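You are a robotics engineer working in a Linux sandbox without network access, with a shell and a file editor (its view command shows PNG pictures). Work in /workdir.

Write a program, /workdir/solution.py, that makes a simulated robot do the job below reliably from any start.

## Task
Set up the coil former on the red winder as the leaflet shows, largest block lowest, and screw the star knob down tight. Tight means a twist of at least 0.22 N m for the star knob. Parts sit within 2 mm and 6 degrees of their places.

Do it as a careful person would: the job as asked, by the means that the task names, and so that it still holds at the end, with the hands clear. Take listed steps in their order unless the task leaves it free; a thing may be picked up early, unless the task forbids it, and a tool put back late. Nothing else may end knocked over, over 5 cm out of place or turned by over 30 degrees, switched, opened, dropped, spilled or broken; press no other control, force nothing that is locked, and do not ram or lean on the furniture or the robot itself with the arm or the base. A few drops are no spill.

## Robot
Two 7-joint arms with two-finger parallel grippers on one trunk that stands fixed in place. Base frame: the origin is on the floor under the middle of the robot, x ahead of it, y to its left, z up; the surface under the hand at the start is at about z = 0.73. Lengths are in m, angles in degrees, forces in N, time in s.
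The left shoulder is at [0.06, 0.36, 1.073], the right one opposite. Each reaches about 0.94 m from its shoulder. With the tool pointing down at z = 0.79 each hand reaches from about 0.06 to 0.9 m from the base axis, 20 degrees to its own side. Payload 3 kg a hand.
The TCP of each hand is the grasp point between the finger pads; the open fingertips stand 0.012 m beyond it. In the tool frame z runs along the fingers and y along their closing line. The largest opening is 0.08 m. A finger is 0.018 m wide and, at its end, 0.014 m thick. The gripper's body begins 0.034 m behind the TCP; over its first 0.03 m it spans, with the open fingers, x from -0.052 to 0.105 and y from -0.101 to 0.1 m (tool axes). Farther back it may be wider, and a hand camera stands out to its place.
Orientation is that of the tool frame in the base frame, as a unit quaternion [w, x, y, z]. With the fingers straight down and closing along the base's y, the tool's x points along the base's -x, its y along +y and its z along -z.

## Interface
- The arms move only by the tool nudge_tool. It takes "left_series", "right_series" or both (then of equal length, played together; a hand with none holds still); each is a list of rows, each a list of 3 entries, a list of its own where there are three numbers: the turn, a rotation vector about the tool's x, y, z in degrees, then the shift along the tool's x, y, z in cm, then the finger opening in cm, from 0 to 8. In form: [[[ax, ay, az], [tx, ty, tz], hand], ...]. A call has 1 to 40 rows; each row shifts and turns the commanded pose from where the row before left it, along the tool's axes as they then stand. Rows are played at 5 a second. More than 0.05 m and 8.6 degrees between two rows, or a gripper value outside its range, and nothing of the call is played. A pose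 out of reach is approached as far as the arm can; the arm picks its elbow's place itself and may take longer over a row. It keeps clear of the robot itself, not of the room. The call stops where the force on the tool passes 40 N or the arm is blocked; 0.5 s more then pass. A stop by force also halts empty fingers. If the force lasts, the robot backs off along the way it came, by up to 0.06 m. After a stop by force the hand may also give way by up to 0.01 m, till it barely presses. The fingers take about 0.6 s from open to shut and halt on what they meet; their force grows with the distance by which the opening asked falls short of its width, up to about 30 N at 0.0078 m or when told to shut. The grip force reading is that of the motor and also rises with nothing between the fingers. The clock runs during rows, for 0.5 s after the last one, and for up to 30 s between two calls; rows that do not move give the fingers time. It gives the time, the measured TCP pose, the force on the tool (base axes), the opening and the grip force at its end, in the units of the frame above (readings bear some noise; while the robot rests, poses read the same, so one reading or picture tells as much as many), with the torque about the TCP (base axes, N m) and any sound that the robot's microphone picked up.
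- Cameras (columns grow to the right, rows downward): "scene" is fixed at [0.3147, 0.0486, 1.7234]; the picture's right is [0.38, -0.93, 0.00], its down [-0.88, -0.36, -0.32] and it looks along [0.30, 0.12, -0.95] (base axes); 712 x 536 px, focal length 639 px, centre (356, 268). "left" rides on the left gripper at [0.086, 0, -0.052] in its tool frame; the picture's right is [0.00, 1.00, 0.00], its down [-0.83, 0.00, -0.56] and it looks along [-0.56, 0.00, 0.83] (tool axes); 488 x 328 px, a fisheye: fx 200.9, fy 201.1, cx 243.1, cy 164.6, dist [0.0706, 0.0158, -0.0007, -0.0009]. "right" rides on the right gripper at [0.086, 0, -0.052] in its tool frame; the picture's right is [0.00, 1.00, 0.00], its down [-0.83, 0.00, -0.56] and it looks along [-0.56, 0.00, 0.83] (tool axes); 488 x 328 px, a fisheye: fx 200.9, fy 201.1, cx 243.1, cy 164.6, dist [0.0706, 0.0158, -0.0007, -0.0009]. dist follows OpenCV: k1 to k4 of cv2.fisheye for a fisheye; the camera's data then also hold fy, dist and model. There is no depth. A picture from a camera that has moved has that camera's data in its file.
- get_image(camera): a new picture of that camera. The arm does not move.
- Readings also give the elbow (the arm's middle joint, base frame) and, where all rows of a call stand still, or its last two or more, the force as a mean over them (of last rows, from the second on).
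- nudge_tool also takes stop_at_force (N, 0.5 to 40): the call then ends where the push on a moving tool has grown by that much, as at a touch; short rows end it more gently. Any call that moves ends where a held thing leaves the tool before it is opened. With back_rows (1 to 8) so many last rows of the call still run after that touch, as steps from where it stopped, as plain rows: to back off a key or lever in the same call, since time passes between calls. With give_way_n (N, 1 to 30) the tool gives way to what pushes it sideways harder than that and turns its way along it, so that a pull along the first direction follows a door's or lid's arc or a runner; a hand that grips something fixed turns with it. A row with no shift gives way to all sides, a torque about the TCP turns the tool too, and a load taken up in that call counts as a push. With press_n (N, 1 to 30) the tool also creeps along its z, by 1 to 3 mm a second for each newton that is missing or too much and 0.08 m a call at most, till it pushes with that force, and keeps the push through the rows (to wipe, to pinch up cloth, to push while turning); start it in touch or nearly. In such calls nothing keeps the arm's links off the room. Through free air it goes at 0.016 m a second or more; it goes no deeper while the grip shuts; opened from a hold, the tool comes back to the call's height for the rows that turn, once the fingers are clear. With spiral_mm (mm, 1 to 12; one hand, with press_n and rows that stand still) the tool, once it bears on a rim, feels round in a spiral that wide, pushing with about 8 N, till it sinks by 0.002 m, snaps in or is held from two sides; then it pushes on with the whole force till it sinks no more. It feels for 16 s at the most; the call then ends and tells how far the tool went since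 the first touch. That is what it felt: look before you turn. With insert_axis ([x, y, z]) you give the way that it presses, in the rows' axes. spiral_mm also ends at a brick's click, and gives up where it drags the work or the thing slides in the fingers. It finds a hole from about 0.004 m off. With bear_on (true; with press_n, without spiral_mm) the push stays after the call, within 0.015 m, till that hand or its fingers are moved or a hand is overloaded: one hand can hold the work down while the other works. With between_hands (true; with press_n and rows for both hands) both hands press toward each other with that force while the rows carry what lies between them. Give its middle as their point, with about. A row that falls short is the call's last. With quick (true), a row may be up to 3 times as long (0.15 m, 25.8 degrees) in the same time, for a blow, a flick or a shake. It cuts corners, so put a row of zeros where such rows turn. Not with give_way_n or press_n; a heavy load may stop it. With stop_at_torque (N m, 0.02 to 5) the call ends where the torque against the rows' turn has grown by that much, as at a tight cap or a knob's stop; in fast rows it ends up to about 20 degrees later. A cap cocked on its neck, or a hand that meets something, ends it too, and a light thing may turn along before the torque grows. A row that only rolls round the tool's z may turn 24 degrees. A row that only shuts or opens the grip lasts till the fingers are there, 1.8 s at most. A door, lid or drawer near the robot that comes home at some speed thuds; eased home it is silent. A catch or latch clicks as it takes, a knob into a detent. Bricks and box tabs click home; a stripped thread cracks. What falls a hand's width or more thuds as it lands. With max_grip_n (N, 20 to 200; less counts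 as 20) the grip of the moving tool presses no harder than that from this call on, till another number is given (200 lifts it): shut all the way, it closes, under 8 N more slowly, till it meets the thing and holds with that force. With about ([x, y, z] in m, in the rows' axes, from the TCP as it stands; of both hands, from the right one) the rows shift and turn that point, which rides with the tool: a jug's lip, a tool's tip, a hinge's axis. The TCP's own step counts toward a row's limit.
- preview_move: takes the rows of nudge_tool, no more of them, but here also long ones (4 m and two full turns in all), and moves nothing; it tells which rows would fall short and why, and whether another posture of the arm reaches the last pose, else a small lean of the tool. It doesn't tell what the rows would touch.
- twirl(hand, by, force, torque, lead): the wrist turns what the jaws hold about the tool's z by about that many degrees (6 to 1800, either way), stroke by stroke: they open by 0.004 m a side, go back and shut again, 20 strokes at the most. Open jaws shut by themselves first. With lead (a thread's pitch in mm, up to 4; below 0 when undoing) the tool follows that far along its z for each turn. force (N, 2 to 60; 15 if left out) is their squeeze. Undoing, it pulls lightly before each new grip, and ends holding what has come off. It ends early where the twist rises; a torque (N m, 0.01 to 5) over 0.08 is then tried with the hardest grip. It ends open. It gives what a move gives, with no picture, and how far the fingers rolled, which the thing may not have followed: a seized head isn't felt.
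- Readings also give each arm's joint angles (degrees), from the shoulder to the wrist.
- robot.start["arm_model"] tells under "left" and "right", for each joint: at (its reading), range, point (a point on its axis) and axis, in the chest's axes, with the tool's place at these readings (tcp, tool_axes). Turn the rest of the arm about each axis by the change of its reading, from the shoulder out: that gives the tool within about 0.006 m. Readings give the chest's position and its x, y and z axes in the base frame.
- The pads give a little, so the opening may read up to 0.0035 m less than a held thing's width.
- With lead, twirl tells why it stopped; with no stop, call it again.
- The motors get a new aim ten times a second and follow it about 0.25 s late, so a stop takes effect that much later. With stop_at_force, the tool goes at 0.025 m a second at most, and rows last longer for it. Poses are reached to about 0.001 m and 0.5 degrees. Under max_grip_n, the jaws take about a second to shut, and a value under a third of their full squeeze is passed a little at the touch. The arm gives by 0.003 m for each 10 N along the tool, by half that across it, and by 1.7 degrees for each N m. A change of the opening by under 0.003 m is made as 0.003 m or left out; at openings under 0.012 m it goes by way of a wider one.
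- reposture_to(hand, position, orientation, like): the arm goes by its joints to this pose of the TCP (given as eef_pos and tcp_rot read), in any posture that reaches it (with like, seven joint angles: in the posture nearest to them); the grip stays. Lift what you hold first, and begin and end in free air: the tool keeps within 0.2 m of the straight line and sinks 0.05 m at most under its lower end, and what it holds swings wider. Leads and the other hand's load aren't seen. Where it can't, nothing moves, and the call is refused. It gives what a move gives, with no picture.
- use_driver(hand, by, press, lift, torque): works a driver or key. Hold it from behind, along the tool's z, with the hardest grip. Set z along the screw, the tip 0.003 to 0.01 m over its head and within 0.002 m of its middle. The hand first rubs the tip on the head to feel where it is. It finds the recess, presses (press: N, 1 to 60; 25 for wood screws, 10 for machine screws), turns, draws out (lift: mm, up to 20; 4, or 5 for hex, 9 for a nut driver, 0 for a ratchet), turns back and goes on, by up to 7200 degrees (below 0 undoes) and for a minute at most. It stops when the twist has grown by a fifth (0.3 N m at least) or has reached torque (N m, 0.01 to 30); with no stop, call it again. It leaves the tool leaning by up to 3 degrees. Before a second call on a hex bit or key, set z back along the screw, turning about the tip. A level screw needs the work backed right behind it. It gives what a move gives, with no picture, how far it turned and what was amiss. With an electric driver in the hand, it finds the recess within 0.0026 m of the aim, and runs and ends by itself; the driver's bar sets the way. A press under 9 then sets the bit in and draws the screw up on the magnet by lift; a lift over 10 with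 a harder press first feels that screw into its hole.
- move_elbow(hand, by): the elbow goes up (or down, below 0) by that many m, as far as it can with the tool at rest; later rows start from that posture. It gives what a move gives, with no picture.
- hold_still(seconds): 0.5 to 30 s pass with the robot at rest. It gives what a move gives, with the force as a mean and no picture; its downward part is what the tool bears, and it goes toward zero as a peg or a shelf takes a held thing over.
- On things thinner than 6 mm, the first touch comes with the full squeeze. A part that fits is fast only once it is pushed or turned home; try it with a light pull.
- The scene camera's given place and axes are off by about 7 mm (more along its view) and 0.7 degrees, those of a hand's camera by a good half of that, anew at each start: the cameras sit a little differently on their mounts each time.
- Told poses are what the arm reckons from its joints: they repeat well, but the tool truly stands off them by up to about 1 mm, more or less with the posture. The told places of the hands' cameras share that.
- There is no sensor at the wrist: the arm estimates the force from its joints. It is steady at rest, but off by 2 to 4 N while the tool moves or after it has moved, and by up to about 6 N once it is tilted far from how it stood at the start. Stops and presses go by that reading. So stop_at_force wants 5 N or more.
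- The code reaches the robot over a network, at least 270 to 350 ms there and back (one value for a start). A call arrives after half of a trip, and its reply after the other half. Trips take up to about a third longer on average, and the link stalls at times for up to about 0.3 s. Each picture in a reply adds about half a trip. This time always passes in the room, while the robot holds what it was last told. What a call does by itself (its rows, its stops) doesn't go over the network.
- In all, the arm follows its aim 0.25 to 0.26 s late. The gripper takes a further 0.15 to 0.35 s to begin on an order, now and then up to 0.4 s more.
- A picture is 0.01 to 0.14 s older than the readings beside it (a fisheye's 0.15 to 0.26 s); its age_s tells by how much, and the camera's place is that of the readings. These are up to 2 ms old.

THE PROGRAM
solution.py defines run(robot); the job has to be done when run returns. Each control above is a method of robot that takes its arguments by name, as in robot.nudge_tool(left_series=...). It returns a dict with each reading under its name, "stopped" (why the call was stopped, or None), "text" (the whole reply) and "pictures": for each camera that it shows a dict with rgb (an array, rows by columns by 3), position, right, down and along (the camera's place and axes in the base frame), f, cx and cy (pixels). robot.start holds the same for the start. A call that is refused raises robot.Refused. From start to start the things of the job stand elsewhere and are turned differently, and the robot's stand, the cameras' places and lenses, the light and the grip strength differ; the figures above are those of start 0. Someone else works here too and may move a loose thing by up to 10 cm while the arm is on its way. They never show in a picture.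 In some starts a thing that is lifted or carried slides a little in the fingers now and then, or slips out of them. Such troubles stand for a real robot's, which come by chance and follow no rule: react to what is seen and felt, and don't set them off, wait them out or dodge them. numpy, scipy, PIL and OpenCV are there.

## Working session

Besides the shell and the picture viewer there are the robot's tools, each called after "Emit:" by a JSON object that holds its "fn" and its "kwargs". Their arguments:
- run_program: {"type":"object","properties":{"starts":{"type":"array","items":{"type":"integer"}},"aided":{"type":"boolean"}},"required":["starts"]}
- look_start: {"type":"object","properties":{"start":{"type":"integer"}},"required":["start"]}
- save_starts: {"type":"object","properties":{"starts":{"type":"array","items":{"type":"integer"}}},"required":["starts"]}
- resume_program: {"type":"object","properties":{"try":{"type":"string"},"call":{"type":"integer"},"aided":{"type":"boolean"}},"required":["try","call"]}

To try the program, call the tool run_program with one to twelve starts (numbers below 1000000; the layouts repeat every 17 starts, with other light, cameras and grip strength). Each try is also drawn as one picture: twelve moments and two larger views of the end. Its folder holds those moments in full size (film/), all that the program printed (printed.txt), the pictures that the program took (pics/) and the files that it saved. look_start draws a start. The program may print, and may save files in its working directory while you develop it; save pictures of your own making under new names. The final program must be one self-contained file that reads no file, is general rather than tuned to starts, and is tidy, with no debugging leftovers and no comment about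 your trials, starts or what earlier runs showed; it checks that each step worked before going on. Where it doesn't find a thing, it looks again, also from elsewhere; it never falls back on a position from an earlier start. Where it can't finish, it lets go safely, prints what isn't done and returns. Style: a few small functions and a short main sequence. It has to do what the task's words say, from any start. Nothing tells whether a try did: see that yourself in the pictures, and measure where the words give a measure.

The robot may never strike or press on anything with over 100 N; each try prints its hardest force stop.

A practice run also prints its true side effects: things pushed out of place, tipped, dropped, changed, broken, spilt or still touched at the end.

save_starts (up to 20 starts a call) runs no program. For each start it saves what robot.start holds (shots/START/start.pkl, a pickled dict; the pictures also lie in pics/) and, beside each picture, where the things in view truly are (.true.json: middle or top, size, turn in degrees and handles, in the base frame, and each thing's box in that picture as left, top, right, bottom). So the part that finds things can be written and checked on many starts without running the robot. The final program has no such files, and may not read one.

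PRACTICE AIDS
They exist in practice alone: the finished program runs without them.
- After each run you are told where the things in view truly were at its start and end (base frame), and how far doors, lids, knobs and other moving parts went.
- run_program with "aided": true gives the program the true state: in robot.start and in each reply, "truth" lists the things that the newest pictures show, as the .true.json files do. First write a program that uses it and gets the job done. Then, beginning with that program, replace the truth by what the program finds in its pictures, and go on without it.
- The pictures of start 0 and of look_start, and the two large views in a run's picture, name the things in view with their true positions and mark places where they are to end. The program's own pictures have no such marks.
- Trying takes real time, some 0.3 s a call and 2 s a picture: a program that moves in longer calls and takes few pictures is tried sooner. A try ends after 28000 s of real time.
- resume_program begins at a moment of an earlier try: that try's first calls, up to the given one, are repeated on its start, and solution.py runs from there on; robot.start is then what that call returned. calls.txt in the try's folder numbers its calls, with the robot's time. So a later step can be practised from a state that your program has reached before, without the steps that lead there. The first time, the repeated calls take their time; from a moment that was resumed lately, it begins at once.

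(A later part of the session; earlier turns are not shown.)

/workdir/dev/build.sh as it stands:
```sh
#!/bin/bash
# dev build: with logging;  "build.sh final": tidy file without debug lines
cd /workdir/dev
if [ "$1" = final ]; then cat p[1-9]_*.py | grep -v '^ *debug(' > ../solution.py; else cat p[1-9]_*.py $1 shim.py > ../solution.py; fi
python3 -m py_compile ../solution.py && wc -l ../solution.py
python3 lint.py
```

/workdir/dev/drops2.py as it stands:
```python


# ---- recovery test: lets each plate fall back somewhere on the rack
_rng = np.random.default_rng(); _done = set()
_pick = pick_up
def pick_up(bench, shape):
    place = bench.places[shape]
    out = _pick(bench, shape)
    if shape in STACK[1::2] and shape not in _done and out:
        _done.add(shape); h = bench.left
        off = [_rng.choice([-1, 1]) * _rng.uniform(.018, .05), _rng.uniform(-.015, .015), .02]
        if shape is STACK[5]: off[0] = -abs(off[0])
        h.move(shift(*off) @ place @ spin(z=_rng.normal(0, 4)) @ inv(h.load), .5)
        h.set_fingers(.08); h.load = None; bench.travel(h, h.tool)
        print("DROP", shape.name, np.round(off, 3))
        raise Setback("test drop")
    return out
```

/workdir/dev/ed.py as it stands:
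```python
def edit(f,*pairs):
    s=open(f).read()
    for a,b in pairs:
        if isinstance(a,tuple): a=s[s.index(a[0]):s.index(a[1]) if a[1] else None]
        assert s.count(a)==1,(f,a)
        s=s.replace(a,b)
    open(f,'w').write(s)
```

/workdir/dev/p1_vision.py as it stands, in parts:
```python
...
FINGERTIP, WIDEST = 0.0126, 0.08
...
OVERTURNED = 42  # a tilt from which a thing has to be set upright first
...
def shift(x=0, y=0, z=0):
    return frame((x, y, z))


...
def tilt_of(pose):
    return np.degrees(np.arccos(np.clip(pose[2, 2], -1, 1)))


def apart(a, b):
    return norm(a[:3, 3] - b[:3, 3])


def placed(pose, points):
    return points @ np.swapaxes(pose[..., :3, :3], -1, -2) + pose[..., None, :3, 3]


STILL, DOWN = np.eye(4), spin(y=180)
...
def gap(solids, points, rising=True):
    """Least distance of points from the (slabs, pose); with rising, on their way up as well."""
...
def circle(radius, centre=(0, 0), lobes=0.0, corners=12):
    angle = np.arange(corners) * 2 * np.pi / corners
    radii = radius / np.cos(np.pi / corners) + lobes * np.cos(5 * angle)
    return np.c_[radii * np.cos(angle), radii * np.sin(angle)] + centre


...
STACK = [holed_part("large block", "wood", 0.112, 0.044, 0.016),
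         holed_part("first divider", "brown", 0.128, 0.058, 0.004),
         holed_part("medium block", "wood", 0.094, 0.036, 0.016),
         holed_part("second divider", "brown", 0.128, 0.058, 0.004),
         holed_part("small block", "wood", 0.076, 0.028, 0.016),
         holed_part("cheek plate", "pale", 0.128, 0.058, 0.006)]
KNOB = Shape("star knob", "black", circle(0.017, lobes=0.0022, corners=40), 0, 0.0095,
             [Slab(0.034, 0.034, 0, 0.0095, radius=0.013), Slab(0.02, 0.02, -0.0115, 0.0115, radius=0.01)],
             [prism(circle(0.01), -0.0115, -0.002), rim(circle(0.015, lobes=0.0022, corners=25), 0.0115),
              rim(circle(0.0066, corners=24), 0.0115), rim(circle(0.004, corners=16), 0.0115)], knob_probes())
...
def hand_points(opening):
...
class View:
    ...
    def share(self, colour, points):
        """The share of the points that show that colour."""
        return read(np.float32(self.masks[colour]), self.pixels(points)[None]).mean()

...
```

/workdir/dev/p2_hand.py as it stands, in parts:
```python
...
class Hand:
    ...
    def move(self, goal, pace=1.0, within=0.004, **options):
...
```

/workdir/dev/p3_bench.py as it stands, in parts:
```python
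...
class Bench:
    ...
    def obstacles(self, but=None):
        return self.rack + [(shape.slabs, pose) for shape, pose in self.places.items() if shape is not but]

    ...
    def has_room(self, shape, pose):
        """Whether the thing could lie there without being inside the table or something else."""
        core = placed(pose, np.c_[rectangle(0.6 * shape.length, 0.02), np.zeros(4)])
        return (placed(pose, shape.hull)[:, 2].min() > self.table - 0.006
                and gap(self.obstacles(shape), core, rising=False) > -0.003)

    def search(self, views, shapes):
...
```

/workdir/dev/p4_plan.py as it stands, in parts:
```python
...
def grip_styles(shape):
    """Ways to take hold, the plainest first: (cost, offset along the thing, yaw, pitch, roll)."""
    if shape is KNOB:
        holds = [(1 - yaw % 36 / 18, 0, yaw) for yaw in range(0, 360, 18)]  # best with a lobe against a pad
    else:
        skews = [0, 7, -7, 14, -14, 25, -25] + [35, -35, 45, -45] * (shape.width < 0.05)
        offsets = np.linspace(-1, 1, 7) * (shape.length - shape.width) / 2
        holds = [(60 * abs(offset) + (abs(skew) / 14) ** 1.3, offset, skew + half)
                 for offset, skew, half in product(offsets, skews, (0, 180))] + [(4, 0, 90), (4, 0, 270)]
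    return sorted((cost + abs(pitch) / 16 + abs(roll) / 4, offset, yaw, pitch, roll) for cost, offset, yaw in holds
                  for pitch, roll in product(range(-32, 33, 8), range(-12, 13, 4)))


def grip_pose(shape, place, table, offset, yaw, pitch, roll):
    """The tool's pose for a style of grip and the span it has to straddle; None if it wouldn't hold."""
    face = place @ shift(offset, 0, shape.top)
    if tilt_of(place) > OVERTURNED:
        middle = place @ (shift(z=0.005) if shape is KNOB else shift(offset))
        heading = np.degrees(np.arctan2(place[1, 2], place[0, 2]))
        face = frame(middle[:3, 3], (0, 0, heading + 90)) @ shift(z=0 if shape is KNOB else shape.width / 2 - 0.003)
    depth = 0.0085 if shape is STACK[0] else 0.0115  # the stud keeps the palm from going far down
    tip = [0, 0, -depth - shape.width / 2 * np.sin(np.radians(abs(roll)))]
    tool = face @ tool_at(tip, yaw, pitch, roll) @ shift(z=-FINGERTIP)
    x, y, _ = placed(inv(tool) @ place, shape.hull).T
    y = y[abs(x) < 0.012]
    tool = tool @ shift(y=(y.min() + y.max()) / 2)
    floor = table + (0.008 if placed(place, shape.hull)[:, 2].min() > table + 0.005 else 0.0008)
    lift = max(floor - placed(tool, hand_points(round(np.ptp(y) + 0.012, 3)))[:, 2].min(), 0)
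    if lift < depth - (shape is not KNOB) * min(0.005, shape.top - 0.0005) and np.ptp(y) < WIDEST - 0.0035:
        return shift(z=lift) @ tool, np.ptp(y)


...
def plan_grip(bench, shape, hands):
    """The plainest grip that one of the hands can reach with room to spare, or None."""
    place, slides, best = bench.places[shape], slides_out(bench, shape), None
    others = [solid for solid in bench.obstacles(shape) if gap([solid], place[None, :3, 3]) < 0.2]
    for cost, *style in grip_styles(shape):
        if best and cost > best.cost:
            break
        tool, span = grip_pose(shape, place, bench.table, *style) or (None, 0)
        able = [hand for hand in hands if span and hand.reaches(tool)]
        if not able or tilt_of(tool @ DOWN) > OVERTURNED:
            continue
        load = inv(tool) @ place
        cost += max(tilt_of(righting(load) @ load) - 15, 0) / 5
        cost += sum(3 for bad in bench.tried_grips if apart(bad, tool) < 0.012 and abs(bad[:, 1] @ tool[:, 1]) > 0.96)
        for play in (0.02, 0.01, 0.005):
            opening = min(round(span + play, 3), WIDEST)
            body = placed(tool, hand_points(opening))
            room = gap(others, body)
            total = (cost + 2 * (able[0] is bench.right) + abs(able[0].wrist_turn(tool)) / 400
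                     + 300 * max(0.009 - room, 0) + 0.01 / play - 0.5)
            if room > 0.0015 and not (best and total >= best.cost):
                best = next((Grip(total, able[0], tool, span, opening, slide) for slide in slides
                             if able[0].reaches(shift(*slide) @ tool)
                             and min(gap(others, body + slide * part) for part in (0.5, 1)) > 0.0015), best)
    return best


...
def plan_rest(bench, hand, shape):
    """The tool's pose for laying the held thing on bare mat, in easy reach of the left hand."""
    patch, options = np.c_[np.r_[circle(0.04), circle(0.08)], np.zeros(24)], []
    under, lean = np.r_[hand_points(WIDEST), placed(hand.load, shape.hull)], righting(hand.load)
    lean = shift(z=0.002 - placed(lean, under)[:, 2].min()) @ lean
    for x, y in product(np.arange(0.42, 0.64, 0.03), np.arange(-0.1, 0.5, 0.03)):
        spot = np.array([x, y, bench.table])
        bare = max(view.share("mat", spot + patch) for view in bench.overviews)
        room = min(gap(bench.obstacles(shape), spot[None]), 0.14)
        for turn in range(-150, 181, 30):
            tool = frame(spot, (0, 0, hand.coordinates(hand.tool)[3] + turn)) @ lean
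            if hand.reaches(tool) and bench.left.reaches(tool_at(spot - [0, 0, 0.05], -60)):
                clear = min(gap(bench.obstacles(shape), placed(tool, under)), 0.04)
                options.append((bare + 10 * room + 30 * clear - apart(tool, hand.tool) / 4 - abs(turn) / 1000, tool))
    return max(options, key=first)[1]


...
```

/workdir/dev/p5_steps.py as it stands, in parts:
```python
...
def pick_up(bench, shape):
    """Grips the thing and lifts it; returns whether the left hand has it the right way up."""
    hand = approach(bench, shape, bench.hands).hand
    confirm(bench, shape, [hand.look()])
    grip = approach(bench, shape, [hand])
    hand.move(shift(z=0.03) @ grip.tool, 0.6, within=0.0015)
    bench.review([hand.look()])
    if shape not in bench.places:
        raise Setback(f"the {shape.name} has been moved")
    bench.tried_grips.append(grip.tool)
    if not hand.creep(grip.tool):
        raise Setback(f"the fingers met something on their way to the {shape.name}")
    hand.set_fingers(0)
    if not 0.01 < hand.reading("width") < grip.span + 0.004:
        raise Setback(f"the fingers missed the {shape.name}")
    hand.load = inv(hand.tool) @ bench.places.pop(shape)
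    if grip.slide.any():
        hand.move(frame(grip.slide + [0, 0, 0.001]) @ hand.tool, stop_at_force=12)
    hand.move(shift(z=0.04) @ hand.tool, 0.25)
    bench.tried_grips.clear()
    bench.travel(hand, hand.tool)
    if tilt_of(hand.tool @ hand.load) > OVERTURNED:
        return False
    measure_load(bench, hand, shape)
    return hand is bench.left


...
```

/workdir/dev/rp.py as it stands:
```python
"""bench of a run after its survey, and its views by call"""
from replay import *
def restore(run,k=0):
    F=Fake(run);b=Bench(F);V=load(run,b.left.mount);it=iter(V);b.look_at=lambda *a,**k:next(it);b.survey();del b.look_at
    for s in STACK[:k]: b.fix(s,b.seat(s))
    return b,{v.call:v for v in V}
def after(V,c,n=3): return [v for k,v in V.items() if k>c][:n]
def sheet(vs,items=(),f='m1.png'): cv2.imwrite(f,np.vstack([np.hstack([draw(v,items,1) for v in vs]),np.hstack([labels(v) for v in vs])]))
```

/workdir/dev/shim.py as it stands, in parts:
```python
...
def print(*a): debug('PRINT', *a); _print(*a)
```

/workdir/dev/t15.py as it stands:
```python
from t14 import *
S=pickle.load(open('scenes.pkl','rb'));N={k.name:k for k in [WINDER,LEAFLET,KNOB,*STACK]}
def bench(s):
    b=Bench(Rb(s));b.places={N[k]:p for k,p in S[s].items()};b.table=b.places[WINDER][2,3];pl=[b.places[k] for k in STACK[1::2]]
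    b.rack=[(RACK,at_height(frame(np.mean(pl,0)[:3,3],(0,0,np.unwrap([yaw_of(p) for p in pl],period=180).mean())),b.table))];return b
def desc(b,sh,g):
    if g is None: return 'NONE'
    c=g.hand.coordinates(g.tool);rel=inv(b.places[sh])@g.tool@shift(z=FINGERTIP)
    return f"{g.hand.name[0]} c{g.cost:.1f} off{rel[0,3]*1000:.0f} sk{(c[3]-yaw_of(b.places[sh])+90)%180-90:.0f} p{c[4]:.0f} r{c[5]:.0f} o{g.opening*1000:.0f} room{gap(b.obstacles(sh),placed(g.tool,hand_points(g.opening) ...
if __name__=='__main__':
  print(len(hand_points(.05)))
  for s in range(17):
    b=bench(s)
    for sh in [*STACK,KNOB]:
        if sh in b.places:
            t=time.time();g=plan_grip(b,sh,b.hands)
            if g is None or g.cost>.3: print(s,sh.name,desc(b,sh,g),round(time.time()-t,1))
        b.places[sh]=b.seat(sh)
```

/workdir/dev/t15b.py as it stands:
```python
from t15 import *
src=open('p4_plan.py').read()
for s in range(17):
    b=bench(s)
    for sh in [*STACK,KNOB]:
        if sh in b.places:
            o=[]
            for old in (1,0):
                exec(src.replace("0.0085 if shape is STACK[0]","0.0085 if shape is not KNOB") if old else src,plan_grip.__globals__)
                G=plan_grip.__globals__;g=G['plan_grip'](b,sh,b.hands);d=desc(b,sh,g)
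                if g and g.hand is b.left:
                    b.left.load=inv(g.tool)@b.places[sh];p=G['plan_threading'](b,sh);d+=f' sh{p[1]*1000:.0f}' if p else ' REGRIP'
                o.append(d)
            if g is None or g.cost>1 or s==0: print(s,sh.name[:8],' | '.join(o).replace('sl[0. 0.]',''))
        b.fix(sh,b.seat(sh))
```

```bash
cd /workdir; for r in 22 25; do echo == $r; grep -v -E '^[0-9]+ (seat|threaded)' runs/023_start$r/debug.txt | cut -c1-130 | sed -n '6,34p'; done
```

```text
== 22
38 grip left 0.0991 [0.589 0.311 0.749 -89.9 -0.005 0.079] 0.078 [0 0 0]
40 confirm first divider 0.852 (589.2 310.2 744.5 y-89.8 t0.1)
40 grip left 0.0986 [0.589 0.31 0.749 -89.8 0.015 0.073] 0.078 [0 0 0]
47 load 0.822 (-1.0 0.1 -4.7 y-0.5 t0.7) was (0.5 -0.3 -4.5 y-0.1 t0.3) 0.0568
50 PRINT DROP first divider [0.04 -0.007 0.02]
50 PRINT Trying again: test drop.
56 likeliest first divider 0.806 (627.8 301.5 747.1 y-86.1 t6.2)
56 grip left 7.33 [0.634 0.269 0.758 -61.2 -2.28 -9.77] 0.08 [0 0 0]
58 confirm first divider 0.746 (628.0 301.4 747.0 y-86.2 t6.2)
58 grip left 7.32 [0.634 0.268 0.758 -61.4 -2.25 -9.77] 0.08 [0 0 0]
66 load 0.813 (-45.6 2.8 -10.0 y-5.8 t4.8) was (-31.6 9.0 -10.4 y-24.6 t4.3) 0.0559
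66 rest [0.42 0.26 0.746 -61.7 -0 -4] (401.4 301.8 736.6 y-67.4 t0.9)
67    t=171.6 nudge_tool: stopped in row 8 (left hand): the held thing left the tool; the commanded pose is now the measured one 
80 likeliest first divider 0.875 (685.2 312.2 744.3 y-88.2 t0.0)
80 grip left 1.57 [0.685 0.312 0.749 -88.2 0.01 0.013] 0.078 [0 0 0]
82 confirm first divider 0.89 (685.2 312.0 744.3 y-88.1 t0.0)
82 grip left 1.58 [0.685 0.312 0.749 -88.1 0.002 0.014] 0.078 [0 0 0]
89 load 0.775 (-1.0 -0.2 -3.7 y-0.1 t0.6) was (-0.0 -0.4 -3.6 y0.2 t0.2) 0.0568
91 load 0.812 (-1.4 -0.2 -4.1 y-0.1 t0.7) was (-1.0 -0.2 -3.7 y-0.1 t0.6) 0.0568
99 grip left 0.198 [0.501 0.075 0.745 1.57 -0.007 0.024] 0.056 [0 0 0]
101 confirm medium block 0.917 (501.5 76.7 736.1 y-178.3 t0.0)
101 grip left 0.198 [0.501 0.077 0.745 1.71 0 0.021] 0.056 [0 0 0]
108 load 0.794 (-1.2 0.1 -9.7 y-179.8 t1.1) was (-1.1 0.2 -9.1 y-179.9 t0.4) 0.0356
110 load 0.831 (-1.7 0.1 -11.0 y179.4 t0.8) was (-1.2 0.1 -9.7 y-179.8 t1.1) 0.0355
124 likeliest second divider 0.428 (1253.8 93.1 851.4 y-4.9 t12.9)
130 likeliest second divider 0.424 (1046.3 203.0 744.1 y-135.7 t0.0)
136 likeliest second divider 0 (0.0 0.0 0.0 y0.0 t0.0)
142 likeliest second divider 0.502 (1140.1 -52.0 730.0 y-28.3 t0.1)
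148 likeliest second divider 0 (0.0 0.0 0.0 y0.0 t0.0)
== 25
39 grip left 0.635 [0.689 0.46 0.749 -90.1 -0.065 -0.221] 0.068 [0 0 0]
41 confirm first divider 0.865 (688.3 459.8 743.9 y-90.1 t0.2)
41 grip left 0.569 [0.688 0.46 0.749 -90.1 -0.071 -0.238] 0.078 [0 0 0]
48 load 0.793 (-0.5 -0.3 -3.9 y-0.2 t0.5) was (-0.2 -0.5 -4.7 y0.0 t0.3) 0.0568
51 PRINT DROP first divider [0.033 -0.014 0.02]
51 PRINT Trying again: test drop.
57 likeliest first divider 0.888 (779.2 452.6 743.9 y-86.1 t0.2)
57 grip left 0.31 [0.779 0.453 0.749 -86.1 -0.141 0.074] 0.078 [0 0 0]
59 confirm first divider 0.77 (778.7 452.2 743.9 y-86.4 t0.2)
59 grip left 0.312 [0.779 0.452 0.749 -86.4 -0.129 0.077] 0.078 [0 0 0]
63    t=153.6 nudge_tool: stopped in row 12 (left hand): the force on the tool changed by as much as was asked; the commanded pose
63 PRINT Trying again: the fingers met something on their way to the first divider.
70 likeliest first divider 0.828 (778.9 452.8 743.9 y-86.2 t0.2)
70 grip left 0.922 [0.778 0.464 0.749 -86.2 0.123 -0.146] 0.078 [0 0 0]
72 confirm first divider 0.809 (778.8 452.2 743.9 y-86.0 t0.2)
72 grip left 1.5 [0.778 0.466 0.75 -86.1 -7.86 -0.165] 0.078 [0 0 0]
76    t=185.4 nudge_tool: stopped in row 12 (left hand): the force on the tool changed by as much as was asked; the commanded pose
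76 PRINT Trying again: the fingers met something on their way to the first divider.
83 likeliest first divider 0.841 (779.0 452.7 744.1 y-86.2 t0.2)
83 grip left 1.55 [0.78 0.439 0.75 -86.2 8.15 -0.123] 0.078 [0 0 0]
85 confirm first divider 0.755 (778.4 452.7 744.1 y-86.4 t0.2)
85 grip left 1.54 [0.779 0.439 0.75 -86.4 8.11 -0.141] 0.078 [0 0 0]
88    t=216.2 nudge_tool: stopped in row 12 (left hand): the force on the tool changed by as much as was asked; the commanded pose
88 PRINT Trying again: the fingers met something on their way to the first divider.
95 likeliest first divider 0.847 (779.0 452.4 744.0 y-86.4 t0.2)
95 push left [0.731 0.442 0.761 -90 -0 -0] [0.085 0.005 0]
100 PRINT Trying again: there was no room to grip the first divider.
107 likeliest first divider 0.817 (778.9 452.6 744.0 y-86.0 t0.2)
107 grip left 0.239 [0.779 0.453 0.749 -86 0.084 -0.124] 0.078 [0 0 0]
```

View /workdir/runs/023_start22/film.png

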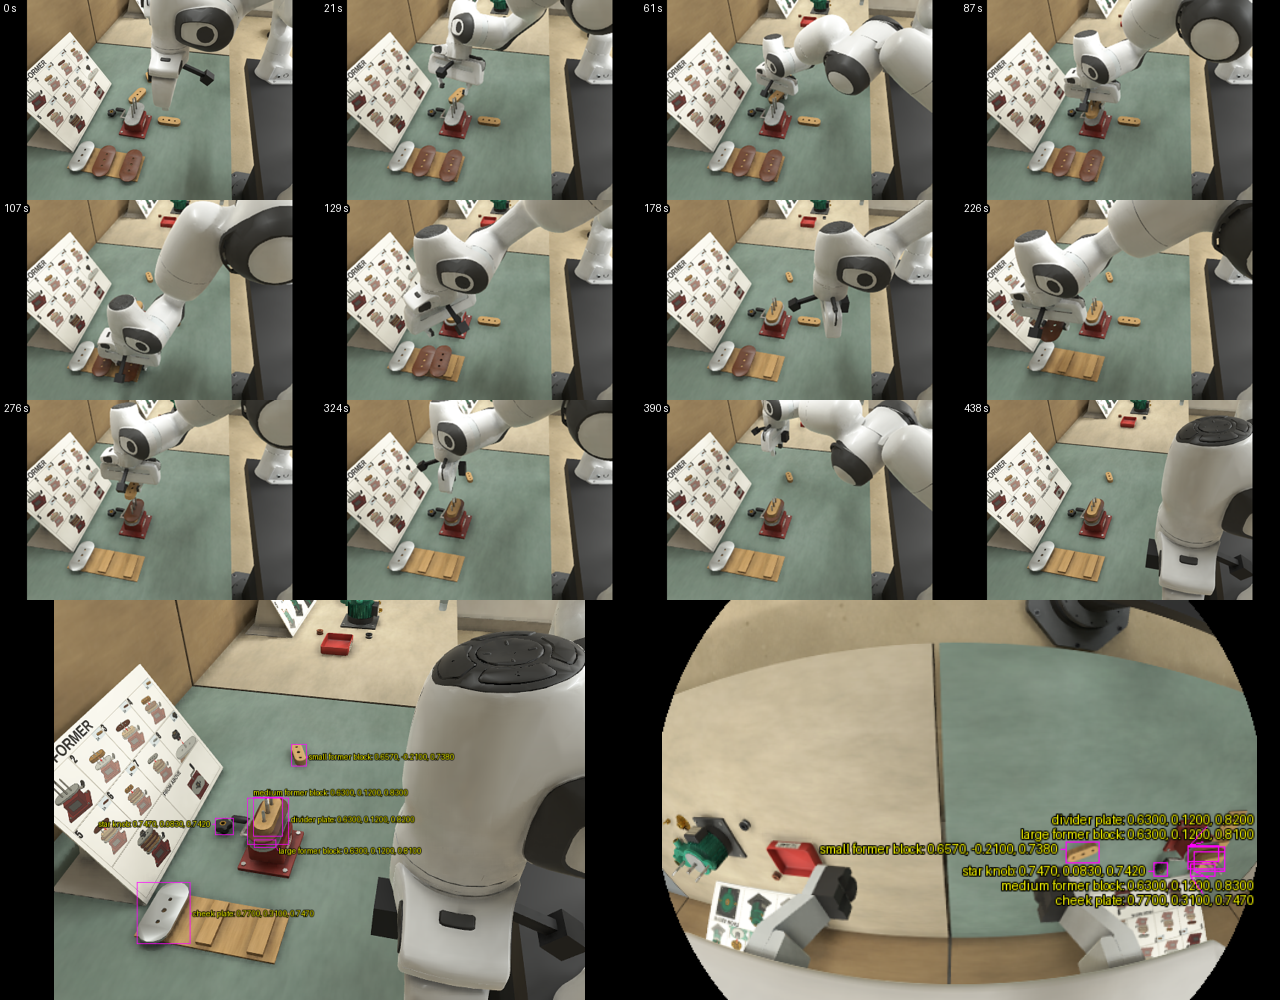

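```bash
cd /workdir; echo == 24; grep -v -E '^[0-9]+ +(seat|threaded|t=)' runs/023_start24/debug.txt | cut -c1-130 | awk '$1>50 && $1<125' | grep -v -E "confirm"; echo == 29;  grep -v -E '^[0-9]+ +(seat|threaded|t=)' runs/023_start29/debug.txt | cut -c1-130 | awk '$1>150 && $1<390' | grep -v -E "confirm" | uniq -w 12
```

```text
== 24
56 likeliest first divider 0.758 (649.1 465.3 746.8 y-101.2 t4.5)
56 push left [0.633 0.384 0.76 -90 -0 -0] [0.017 0.083 0]
61 PRINT Trying again: there was no room to grip the first divider.
68 likeliest first divider 0.795 (589.8 460.7 744.6 y-90.2 t0.1)
68 grip left 0.14 [0.59 0.461 0.749 -90.2 0.054 -0.088] 0.078 [0 0 0]
70 grip left 0.139 [0.59 0.46 0.749 -90 0.11 -0.089] 0.078 [0 0 0]
73 PRINT Trying again: the fingers met something on their way to the first divider.
80 likeliest first divider 0.793 (589.8 460.3 744.5 y-90.1 t0.0)
80 grip left 0.843 [0.59 0.472 0.749 -90.1 -0.019 -0.045] 0.078 [0 0 0]
82 grip left 1.34 [0.59 0.446 0.75 -89.9 7.98 -0.049] 0.078 [0 0 0]
86 PRINT Trying again: the fingers met something on their way to the first divider.
93 likeliest first divider 0.785 (589.6 460.3 744.6 y-90.1 t0.0)
93 grip left 0.883 [0.59 0.472 0.749 -90.1 0.027 -0.03] 0.078 [0 0 0]
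95 grip left 1.35 [0.59 0.473 0.75 -90 -7.91 -0.041] 0.078 [0 0 0]
99 PRINT Trying again: the fingers met something on their way to the first divider.
106 likeliest first divider 0.804 (589.9 460.2 744.4 y-90.2 t0.0)
106 push left [0.541 0.458 0.762 -90 -0 -0] [0.085 -0 -0]
111 PRINT Trying again: there was no room to grip the first divider.
118 likeliest first divider 0.788 (654.1 496.9 742.8 y-100.0 t13.7)
118 push left [0.648 0.412 0.758 30 16 -0] [-0.007 0.085 0]
123 PRINT Trying again: there was no room to grip the first divider.
== 29
164 likeliest second divider 0.915 (662.7 395.4 743.8 y-70.6 t10.1)
170 grip left 1.52 [0.659 0.406 0.758 -63.6 4.78 8.93] 0.08 [0 0 0]
172 grip left 1.51 [0.659 0.407 0.758 -63.7 4.77 8.9] 0.08 [0 0 0]
179 load 0.808 (9.5 0.5 -13.8 y0.2 t1.5) was (12.7 0.0 -13.0 y-7.1 t0.4) 0.0573
182 PRINT DROP second divider [0.047 -0.004 0.02]
182 PRINT Trying again: test drop.
188 likeliest second divider 0.907 (706.9 389.6 743.3 y-81.9 t13.2)
188 grip left 4.62 [0.707 0.39 0.75 -81.9 -1.43 -1.08] 0.078 [0 0 0]
190 grip left 4.6 [0.707 0.389 0.75 -82 -1.44 -1.07] 0.078 [0 0 0]
193 PRINT Trying again: the fingers met something on their way to the second divider.
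200 likeliest second divider 0.892 (706.9 389.3 743.6 y98.2 t12.9)
200 grip left 4.63 [0.712 0.355 0.754 -81.8 -1.41 -4.87] 0.078 [0 0 0]
202 grip left 5.36 [0.71 0.366 0.75 -82 -1.34 -0.879] 0.078 [0 0 0]
208 PRINT Trying again: stopped in row 3 (left hand): the force on the tool passed its limit at 42 N (the readings are from after 
208 rest [0.48 0.47 0.751 -82.6 -0 8] (469.9 491.7 746.2 y97.7 t3.6)
217 likeliest second divider 0.857 (735.8 365.5 744.9 y-116.2 t0.0)
217 grip left 1.74 [0.731 0.355 0.749 -116 0.02 -0.039] 0.068 [0 0 0]
219 grip left 1.66 [0.73 0.355 0.749 -116 0.04 -0.031] 0.068 [0 0 0]
226 load 0.784 (-13.7 0.2 -4.3 y-0.1 t0.5) was (-11.8 -0.9 -4.3 y-0.0 t0.3) 0.0573
226 rest [0.48 0.35 0.743 -116 -0 -0] (486.2 362.3 739.0 y-116.1 t0.5)
231 grip left 0.179 [0.487 0.363 0.742 -116 -0 -0] 0.078 [0 0 0]
233 grip left 0.179 [0.486 0.362 0.742 -116 -0.061 0.011] 0.078 [0 0 0]
240 load 0.767 (-0.4 -0.2 -12.0 y0.1 t0.5) was (0.4 -0.4 -12.3 y0.0 t0.1) 0.057
241 PRINT Trying again: stopped in row 4 (left hand): the held thing left the tool; the commanded pose is now the measured one.
248 likeliest second divider 0.934 (534.7 318.7 730.8 y-112.0 t0.1)
248 grip left 0.155 [0.535 0.319 0.742 -112 0.026 0.062] 0.078 [0 0 0]
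250 grip left 0.155 [0.535 0.319 0.742 -112 -0.003 0.058] 0.078 [0 0 0]
257 load 0.791 (-0.8 0.1 -11.4 y-0.1 t0.4) was (-0.2 0.3 -11.7 y0.1 t0.2) 0.057
259 load 0.818 (-0.8 0.2 -11.6 y-0.2 t0.6) was (-0.8 0.1 -11.4 y-0.1 t0.4) 0.057
267 grip left 0.13 [0.538 -0.143 0.746 -144 -0.013 -0.021] 0.048 [0 0 0]
269 grip left 0.13 [0.538 -0.142 0.746 -143 -0.003 -0.019] 0.048 [0 0 0]
276 load 0.837 (-1.5 0.2 -9.6 y-0.3 t0.7) was (-0.8 -0.2 -9.4 y-0.0 t0.1) 0.0278
278 load 0.814 (-1.4 0.3 -9.7 y0.4 t0.4) was (-1.5 0.2 -9.6 y-0.3 t0.7) 0.0278
286 grip left 0.104 [0.815 0.362 0.75 -86.5 -0.058 0.127] 0.078 [0 0 0]
288 grip left 0.105 [0.813 0.361 0.75 -86.8 0.013 0.12] 0.078 [0 0 0]
296 load 0.778 (-0.6 0.3 -3.6 y-0.1 t0.6) was (0.0 0.2 -3.8 y-0.0 t0.2) 0.0577
299 PRINT DROP cheek plate [-0.031 -0.006 0.02]
299 PRINT Trying again: test drop.
305 likeliest cheek plate 0.952 (786.1 353.8 743.3 y87.0 t12.1)
305 grip left 7.82 [0.792 0.388 0.755 -119 -1.85 -6.5] 0.08 [0 0 0]
307 grip left 5.12 [0.787 0.377 0.752 -93.3 1.13 -12.1] 0.063 [0 0 0]
311 PRINT Trying again: the fingers met something on their way to the cheek plate.
318 likeliest cheek plate 0.942 (786.4 353.7 743.0 y-92.8 t11.3)
318 push left [0.795 0.271 0.755 0 -0 -0] [-0.018 0.083 0]
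323 PRINT Trying again: there was no room to grip the cheek plate.
330 likeliest cheek plate 0.907 (780.6 431.2 736.7 y-103.1 t4.7)
330 grip left 1.56 [0.786 0.454 0.744 -103 -4.52 -1.15] 0.078 [0 0 0]
332 grip left 1.56 [0.786 0.454 0.744 -103 -4.36 -1.16] 0.078 [-0.001 0.04 0]
340 load 0.776 (21.8 0.1 -9.8 y-0.4 t0.7) was (22.6 -0.3 -9.5 y-0.1 t0.2) 0.0577
340 rest [0.48 0.47 0.743 -103 -1 -0] (475.0 448.6 734.0 y-103.8 t0.3)
345 grip left 0.178 [0.476 0.449 0.742 -104 -0 -0] 0.078 [0 0 0]
347 grip left 0.178 [0.475 0.448 0.742 -104 0.046 0.002] 0.078 [0 0 0]
354 load 0.756 (-1.3 0.3 -10.4 y0.0 t0.5) was (-0.1 0.2 -10.9 y0.3 t0.3) 0.0573
356 load 0.705 (-1.4 0.6 -10.3 y0.2 t0.3) was (-1.3 0.3 -10.4 y0.0 t0.5) 0.0573
365 grip left 0.153 [0.581 0.153 0.751 -5.32 -0.047 0.002] 0.055 [0 0 0]
367 grip left 0.154 [0.582 0.153 0.751 -5.2 -0.082 -0.009] 0.055 [0 0 0]
372 PRINT Trying again: stopped in row 4 (left hand): the held thing left the tool; the commanded pose is now the measured one.
380 likeliest star knob 0.912 (580.6 153.3 740.6 y-167.0 t0.0)
380 grip left 0.744 [0.579 0.153 0.751 31 -8.01 0.002] 0.055 [0 0 0]
382 grip left 0.746 [0.579 0.154 0.751 31.8 -8.04 0.012] 0.055 [0 0 0]
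```

```bash
cd /workdir/dev; python3 - <<'E'
from ed import edit
edit('p3_bench.py',("""        return (placed(pose, shape.hull)[:, 2].min() > self.table - 0.006
""","""        return (placed(pose, shape.hull)[:, 2].min() > self.table - 0.006
                and all(apart(pose, other) > 0.0035 for other in self.places.values())
"""))
edit('p4_plan.py',("""        offsets = np.linspace(-1, 1, 7) * (shape.length - shape.width) / 2
        holds = [(60 * abs(offset) + (abs(skew) / 14) ** 1.3, offset, skew + half)
                 for offset, skew, half in product(offsets, skews, (0, 180))] + [(4, 0, 90), (4, 0, 270)]
""","""        straight = (shape.length - shape.width) / 2  # beyond it, the round end slips out of the pads
        holds = [(60 * abs(offset) + (abs(skew) / 14) ** 1.3, offset, skew + half)
                 for offset, skew, half in product(np.linspace(-1, 1, 7) * straight, skews, (0, 180))
                 if abs(offset) + shape.width / 2 * np.radians(abs(skew)) < straight + 0.003]
        holds += [(4, 0, 90), (4, 0, 270)]
"""),
("""        if not able or tilt_of(tool @ DOWN) > OVERTURNED:
""","""        if not able or tilt_of(tool @ DOWN) > OVERTURNED or gap(others, placed(tool, hand_points(span))) < 0.0015:
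"""),
("""    y = y[abs(x) < 0.012]
    tool = tool @ shift(y=(y.min() + y.max()) / 2)
""","""    y = y[abs(x) < 0.012]
    tool, span = tool @ shift(y=(y.min() + y.max()) / 2), round(np.ptp(y), 3)
"""),("hand_points(round(np.ptp(y) + 0.012, 3))","hand_points(span + 0.012)"),("and np.ptp(y) < WIDEST","and span < WIDEST"),("@ tool, np.ptp(y)","@ tool, span"),
("np.c_[np.r_[circle(0.04), circle(0.08)], np.zeros(24)]","np.c_[np.r_[circle(0.04), circle(0.08), circle(0.15)], np.zeros(36)]"),
("(bare + 10 * room","(2 * bare + 10 * room"))
edit('p5_steps.py',("hand.move(shift(z=0.04) @ hand.tool, 0.25)","hand.move(shift(z=0.04) @ hand.tool, 0.25, stop_at_force=15)"))
E
python3 t15.py > a.txt; python3 t15b.py | cut -d'|' -f2 > b.txt;  awk '{c=$0; sub(/.* c/,"",c); if (c+0>2.2 || /NONE/) print}' a.txt; cat > t36.py <<'E'
from rp import *
for run in ['023_start22','023_start25','023_start26','022_start19','022_start18']:
    b,V=restore(run,0)
    for h,sh in ((b.left,STACK[1]),(b.right,STACK[2]),(b.left,KNOB)):
        g=plan_grip(b,sh,[h])
        if g:
            h.load=inv(g.tool)@b.places[sh];h.reply=dict(h.reply);h.reply[h.name+'_eef_pos']=g.tool[:3,3];h.reply[h.name+'_tcp_rot']=np.roll(Rotation.from_matrix(g.tool[:3,:3]).as_quat(),1)
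            t=plan_rest(b,h,sh);print(run,h.name,sh.name,(t@h.load)[:2,3],round(gap(b.obstacles(sh),t[None,:3,3]),3))
    xs=np.arange(.2,.5,.01);print('edge',[round(x,2) for x in xs if max(v.share('mat',np.array([[x,.2,.73]])) for v in b.overviews)>.5][0])
E
python3 t36.py
```

```text
1414
1 large block l c6.7 off-11 sk35 p8 r-0 o80 room2 sl[0. 0.] 2.1
1 first divider l c2.7 off0 sk0 p-0 r-0 o68 room2 sl[0. 0.] 1.1
1 small block l c7.8 off0 sk-90 p-24 r4 o80 room5 sl[0. 0.] 3.4
2 medium block r c4.8 off19 sk7 p-16 r0 o58 room8 sl[ -5. -55.] 1.3
2 cheek plate l c4.3 off1 sk-25 p16 r-4 o80 room10 sl[0. 0.] 0.8
3 medium block l c4.5 off10 sk7 p32 r-0 o60 room5 sl[0. 0.] 0.4
3 cheek plate l c4.3 off1 sk-25 p16 r-4 o80 room13 sl[0. 0.] 0.2
5 star knob l c3.3 off0 sk18 p8 r4 o56 room4 sl[ 2. 10.] 0.7
6 large block l c5.9 off21 sk35 p8 r0 o80 room8 sl[25.  1.] 2.1
8 cheek plate l c5.5 off13 sk-25 p24 r-4 o80 room10 sl[0. 0.] 0.4
10 cheek plate l c3.2 off1 sk-14 p16 r-4 o80 room13 sl[0. 0.] 0.1
11 large block l c3.2 off0 sk-25 p16 r0 o80 room11 sl[0. 0.] 0.6
12 first divider l c3.3 off0 sk0 p-0 r-0 o63 room3 sl[0. 0.] 1.5
12 medium block l c2.5 off0 sk-14 p24 r-0 o64 room13 sl[0. 0.] 0.4
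13 medium block l c2.5 off29 sk0 p8 r-0 o56 room9 sl[0. 0.] 0.3
15 small block r c2.7 off-0 sk-0 p-8 r-0 o48 room19 sl[0. 0.] 0.3
15 cheek plate l c2.6 off0 sk0 p-0 r-4 o78 room4 sl[0. 0.] 0.4
023_start22 left first divider [0.45 0.47] 0.168
023_start22 right medium block [ 0.48 -0.1 ] 0.163
023_start22 left star knob [ 0.48 -0.1 ] 0.158
edge 0.29
023_start25 left first divider [0.45 0.47] 0.158
023_start25 right medium block [ 0.51 -0.04] 0.183
023_start25 left star knob [0.51 0.14] 0.135
edge 0.36
023_start26 left first divider [0.45 0.47] 0.158
023_start26 right medium block [0.42 0.2 ] 0.157
023_start26 left star knob [ 0.45 -0.04] 0.161
edge 0.29
022_start19 left first divider [0.6  0.47] 0.15
022_start19 right medium block [0.48 0.14] 0.148
022_start19 left star knob [0.48 0.02] 0.148
edge 0.31
022_start18 left first divider [0.42 0.11] 0.145
022_start18 right medium block [ 0.57 -0.04] 0.162
022_start18 left star knob [0.48 0.05] 0.145
edge 0.28
```

```bash
cd /workdir/dev; ./build.sh drops2.py
```

```text
1186 ../solution.py
unused [] long [851]
```

Emit:
{"fn": "run_program", "kwargs": {"starts": [18,19,22,23,24,25,27,29], "aided": true}}

```text
start 18: the program ran to its end; ended at 1162 s after 361 calls; force stops 0; side effects: none; picture: runs/024_start18/film.png
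truly, at the start (base frame, m): large former block middle [0.754, 0.227, 0.738], turned 101.0 degrees; divider plate middle [0.59, 0.41, 0.746], turned -90.0 degrees; medium former block middle [0.748, 0.022, 0.738], turned -100.0 degrees; divider plate middle [0.685, 0.414, 0.746], turned -86.0 degrees; small former block middle [0.559, 0.235, 0.738], turned 103.0 degrees; cheek plate middle [0.764, 0.419, 0.747], turned -91.0 degrees; star knob middle [0.58, 0.14, 0.741], turned -30.0 degrees
truly, at the end (base frame, m): large former block middle [0.63, 0.22, 0.81], turned 90.0 degrees; divider plate middle [0.63, 0.22, 0.84], turned -90.0 degrees; medium former block middle [0.63, 0.22, 0.83], turned -90.0 degrees; divider plate middle [0.63, 0.22, 0.82], turned 90.0 degrees; small former block middle [0.63, 0.22, 0.85], turned 90.0 degrees; cheek plate middle [0.63, 0.22, 0.861], turned -90.0 degrees; star knob middle [0.63, 0.22, 0.875], turned -102.0 degrees
DROP first divider [ 0.05  -0.003  0.02 ]
Trying again: test drop.
Trying again: there was no room to grip the first divider.
Trying again: there was no room to grip the first divider.
DROP second divider [ 0.031 -0.014  0.02 ]
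Trying again: test drop.
Trying again: there was no room to grip the second divider.
DROP cheek plate [-0.036  0.006  0.02 ]
Trying again: test drop.
Trying again: there was no room to grip the cheek plate.
Trying again: the star knob has been moved.
The star knob takes a twist of 0.71 N m.
calls 361 real 1187 cpu 168

start 19: the program ran to its end; ended at 1104 s after 343 calls; force stops 0; side effects: none; picture: runs/024_start19/film.png
truly, at the start (base frame, m): large former block middle [0.781, -0.113, 0.738], turned 81.0 degrees; divider plate middle [0.64, 0.26, 0.746], turned -90.0 degrees; medium former block middle [0.764, 0.009, 0.738], turned 85.0 degrees; divider plate middle [0.722, 0.259, 0.746], turned -90.0 degrees; small former block middle [0.467, -0.159, 0.738], turned 142.0 degrees; cheek plate middle [0.82, 0.26, 0.747], turned -90.0 degrees; star knob middle [0.616, 0.005, 0.741], turned 31.0 degrees
truly, at the end (base frame, m): large former block middle [0.68, 0.07, 0.81], turned 90.0 degrees; divider plate middle [0.659, 0.254, 0.746], turned -91.0 degrees; medium former block middle [0.764, 0.009, 0.738], turned 85.0 degrees; divider plate middle [0.691, 0.196, 0.741], turned -97.0 degrees; small former block middle [0.467, -0.159, 0.738], turned 142.0 degrees; cheek plate middle [0.82, 0.26, 0.747], turned -90.0 degrees; star knob middle [0.616, 0.005, 0.741], turned 31.0 degrees
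DROP first divider [ 0.027 -0.005  0.02 ]
Trying again: test drop.
Trying again: there was no room to grip the first divider.
Trying again: there was no room to grip the first divider.
Trying again: there is no room to get at the first divider.
Trying again: there was no room to grip the first divider.
Trying again: there was no room to grip the first divider.
Trying again: there was no room to grip the first divider.
Trying again: there was no room to grip the first divider.
Trying again: there was no room to grip the first divider.
Trying again: there was no room to grip the first divider.
Trying again: there was no room to grip the first divider.
Trying again: there is no room to get at the first divider.
Not done: the first divider could not be seated. Not on the winder: first divider, medium block, second divider, small block, cheek plate, star knob.
calls 343 real 978 cpu 261

start 22: the program ran to its end; ended at 1065 s after 334 calls; force stops 0; side effects: none; picture: runs/024_start22/film.png
truly, at the start (base frame, m): large former block middle [0.675, -0.056, 0.738], turned -107.0 degrees; divider plate middle [0.59, 0.31, 0.746], turned -90.0 degrees; medium former block middle [0.502, 0.076, 0.738], turned 2.0 degrees; divider plate middle [0.686, 0.312, 0.746], turned -88.0 degrees; small former block middle [0.657, -0.21, 0.738], turned 116.0 degrees; cheek plate middle [0.77, 0.31, 0.747], turned -90.0 degrees; star knob middle [0.747, 0.083, 0.742], turned -71.0 degrees
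truly, at the end (base frame, m): large former block middle [0.63, 0.12, 0.81], turned -89.0 degrees; divider plate middle [0.63, 0.12, 0.84], turned -90.0 degrees; medium former block middle [0.63, 0.121, 0.83], turned -90.0 degrees; divider plate middle [0.63, 0.12, 0.82], turned -89.0 degrees; small former block middle [0.63, 0.12, 0.85], turned 90.0 degrees; cheek plate middle [0.63, 0.12, 0.861], turned -90.0 degrees; star knob middle [0.63, 0.12, 0.875], turned -104.0 degrees
DROP first divider [0.045 0.003 0.02 ]
Trying again: test drop.
Trying again: there was no room to grip the first divider.
DROP second divider [-0.024 -0.01   0.02 ]
Trying again: test drop.
Trying again: there was no room to grip the second divider.
Trying again: there was no room to grip the second divider.
Trying again: there was no room to grip the second divider.
DROP cheek plate [-0.037  0.006  0.02 ]
Trying again: test drop.
Trying again: there was no room to grip the cheek plate.
The star knob takes a twist of 0.68 N m.
calls 334 real 1033 cpu 127

start 23: the program ran to its end; ended at 1048 s after 329 calls; force stops 0; side effects: none; picture: runs/024_start23/film.png
truly, at the start (base frame, m): large former block middle [0.735, -0.005, 0.738], turned 108.0 degrees; divider plate middle [0.59, 0.21, 0.746], turned -90.0 degrees; medium former block middle [0.46, 0.07, 0.738], turned 42.0 degrees; divider plate middle [0.68, 0.21, 0.746], turned -90.0 degrees; small former block middle [0.543, -0.136, 0.738], turned 32.0 degrees; cheek plate middle [0.771, 0.217, 0.747], turned -91.0 degrees; star knob middle [0.755, 0.111, 0.741], turned 108.0 degrees
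truly, at the end (base frame, m): large former block middle [0.63, 0.02, 0.81], turned 89.0 degrees; divider plate middle [0.63, 0.02, 0.82], turned -91.0 degrees; medium former block middle [0.63, 0.02, 0.83], turned 89.0 degrees; divider plate middle [0.63, 0.02, 0.84], turned -91.0 degrees; small former block middle [0.63, 0.02, 0.85], turned 90.0 degrees; cheek plate middle [0.63, 0.02, 0.861], turned -90.0 degrees; star knob middle [0.63, 0.02, 0.875], turned 71.0 degrees
DROP first divider [ 0.047 -0.013  0.02 ]
Trying again: test drop.
Trying again: there was no room to grip the first divider.
DROP second divider [0.041 0.007 0.02 ]
Trying again: test drop.
Trying again: there was no room to grip the second divider.
DROP cheek plate [-0.048  0.011  0.02 ]
Trying again: test drop.
Trying again: there was no room to grip the cheek plate.
The star knob takes a twist of 0.57 N m.
calls 329 real 1076 cpu 125

start 24: the program ran to its end; ended at 1131 s after 354 calls; force stops 0; side effects: none; picture: runs/024_start24/film.png
truly, at the start (base frame, m): large former block middle [0.779, 0.272, 0.738], turned -171.0 degrees; divider plate middle [0.59, 0.46, 0.746], turned -90.0 degrees; medium former block middle [0.677, 0.134, 0.738], turned 39.0 degrees; divider plate middle [0.68, 0.46, 0.746], turned -90.0 degrees; small former block middle [0.774, 0.022, 0.738], turned -65.0 degrees; cheek plate middle [0.764, 0.469, 0.747], turned -90.0 degrees; star knob middle [0.646, 0.024, 0.741], turned -68.0 degrees
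truly, at the end (base frame, m): large former block middle [0.63, 0.27, 0.81], turned 90.0 degrees; divider plate middle [0.63, 0.27, 0.84], turned 90.0 degrees; medium former block middle [0.63, 0.27, 0.83], turned 90.0 degrees; divider plate middle [0.63, 0.27, 0.82], turned -90.0 degrees; small former block middle [0.63, 0.27, 0.85], turned -90.0 degrees; cheek plate middle [0.63, 0.27, 0.861], turned -90.0 degrees; star knob middle [0.63, 0.27, 0.875], turned -138.0 degrees
DROP first divider [0.018 0.01  0.02 ]
Trying again: test drop.
Trying again: there was no room to grip the first divider.
DROP second divider [-0.028 -0.011  0.02 ]
Trying again: test drop.
Trying again: there was no room to grip the second divider.
Trying again: there was no room to grip the second divider.
Trying again: there was no room to grip the second divider.
Trying again: there was no room to grip the second divider.
Trying again: stopped in row 25 (left hand): the held thing left the tool; the commanded pose is now the measured one.
DROP cheek plate [-0.047 -0.002  0.02 ]
Trying again: test drop.
Trying again: there was no room to grip the cheek plate.
The star knob takes a twist of 0.61 N m.
calls 354 real 1068 cpu 134

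start 25: the program ran to its end; ended at 931 s after 310 calls; force stops 0; side effects: none; picture: runs/024_start25/film.png
truly, at the start (base frame, m): large former block middle [0.586, 0.342, 0.738], turned 33.0 degrees; divider plate middle [0.69, 0.46, 0.746], turned -90.0 degrees; medium former block middle [0.648, -0.014, 0.738], turned 15.0 degrees; divider plate middle [0.78, 0.453, 0.746], turned -86.0 degrees; small former block middle [0.673, 0.111, 0.738], turned -142.0 degrees; cheek plate middle [0.877, 0.468, 0.747], turned -89.0 degrees; star knob middle [0.569, 0.231, 0.741], turned -166.0 degrees
truly, at the end (base frame, m): large former block middle [0.73, 0.27, 0.81], turned -90.0 degrees; divider plate middle [0.73, 0.27, 0.82], turned -90.0 degrees; medium former block middle [0.73, 0.27, 0.83], turned 90.0 degrees; divider plate middle [0.73, 0.27, 0.84], turned -90.0 degrees; small former block middle [0.73, 0.27, 0.85], turned -90.0 degrees; cheek plate middle [0.877, 0.468, 0.747], turned -89.0 degrees; star knob middle [0.569, 0.231, 0.741], turned -166.0 degrees
DROP first divider [0.04  0.012 0.02 ]
Trying again: test drop.
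Trying again: there was no room to grip the first divider.
DROP second divider [0.019 0.    0.02 ]
Trying again: test drop.
Trying again: there was no room to grip the second divider.
Trying again: the fingers met something on their way to the cheek plate.
Trying again: the left hand fell short.
Trying again: the left hand fell short.
Trying again: the left hand fell short.
Trying again: the left hand fell short.
Trying again: the left hand fell short.
Trying again: the left hand fell short.
Trying again: the left hand fell short.
Trying again: the left hand fell short.
Trying again: the left hand fell short.
Trying again: the left hand fell short.
Trying again: the left hand fell short.
Not done: the cheek plate could not be seated. Not on the winder: cheek plate, star knob.
calls 310 real 975 cpu 221

start 27: the program ran to its end; ended at 845 s after 296 calls; force stops 0; side effects: none; picture: runs/024_start27/film.png
truly, at the start (base frame, m): large former block middle [0.607, -0.15, 0.738], turned 144.0 degrees; divider plate middle [0.695, 0.414, 0.746], turned -96.0 degrees; medium former block middle [0.771, -0.015, 0.738], turned 68.0 degrees; divider plate middle [0.778, 0.416, 0.746], turned -92.0 degrees; small former block middle [0.726, 0.085, 0.738], turned -142.0 degrees; cheek plate middle [0.865, 0.405, 0.747], turned -92.0 degrees; star knob middle [0.665, -0.043, 0.741], turned -73.0 degrees
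truly, at the end (base frame, m): large former block middle [0.73, 0.22, 0.81], turned 89.0 degrees; divider plate middle [0.621, 0.419, 0.732], turned -92.0 degrees; medium former block middle [0.73, 0.22, 0.83], turned 90.0 degrees; divider plate middle [0.73, 0.22, 0.82], turned -90.0 degrees; small former block middle [0.726, 0.085, 0.738], turned -142.0 degrees; cheek plate middle [0.865, 0.405, 0.747], turned -92.0 degrees; star knob middle [0.665, -0.043, 0.741], turned -73.0 degrees
DROP first divider [-0.029 -0.014  0.02 ]
Trying again: test drop.
Trying again: there was no room to grip the first divider.
DROP second divider [-0.032  0.008  0.02 ]
Trying again: test drop.
Trying again: there was no room to grip the second divider.
Trying again: there was no room to grip the second divider.
Trying again: there was no room to grip the second divider.
Trying again: there was no room to grip the second divider.
Trying again: there was no room to grip the second divider.
Trying again: there was no room to grip the second divider.
Trying again: the fingers missed the second divider.
Trying again: the fingers missed the second divider.
Trying again: the fingers missed the second divider.
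Trying again: there was no room to grip the second divider.
Trying again: the fingers missed the second divider.
Not done: the second divider could not be seated. Not on the winder: second divider, small block, cheek plate, star knob.
calls 296 real 690 cpu 129

start 29: the program ran to its end; ended at 1044 s after 326 calls; force stops 0; side effects: none; picture: runs/024_start29/film.png
truly, at the start (base frame, m): large former block middle [0.806, 0.086, 0.738], turned -165.0 degrees; divider plate middle [0.643, 0.37, 0.746], turned -89.0 degrees; medium former block middle [0.586, 0.05, 0.738], turned -51.0 degrees; divider plate middle [0.722, 0.362, 0.746], turned -86.0 degrees; small former block middle [0.538, -0.143, 0.738], turned 37.0 degrees; cheek plate middle [0.813, 0.36, 0.747], turned -87.0 degrees; star knob middle [0.581, 0.154, 0.741], turned -149.0 degrees
truly, at the end (base frame, m): large former block middle [0.68, 0.17, 0.81], turned 89.0 degrees; divider plate middle [0.68, 0.17, 0.82], turned -91.0 degrees; medium former block middle [0.68, 0.17, 0.83], turned -89.0 degrees; divider plate middle [0.68, 0.171, 0.84], turned -90.0 degrees; small former block middle [0.68, 0.171, 0.85], turned 90.0 degrees; cheek plate middle [0.68, 0.17, 0.861], turned -90.0 degrees; star knob middle [0.68, 0.17, 0.875], turned 72.0 degrees
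DROP first divider [-0.021  0.009  0.02 ]
Trying again: test drop.
Trying again: there was no room to grip the first divider.
Trying again: there was no room to grip the first divider.
Trying again: there was no room to grip the first divider.
Trying again: there was no room to grip the first divider.
DROP second divider [-0.037  0.011  0.02 ]
Trying again: test drop.
Trying again: there was no room to grip the second divider.
DROP cheek plate [-0.037  0.01   0.02 ]
Trying again: test drop.
Trying again: there was no room to grip the cheek plate.
The star knob takes a twist of 0.48 N m.
calls 326 real 1088 cpu 140
```

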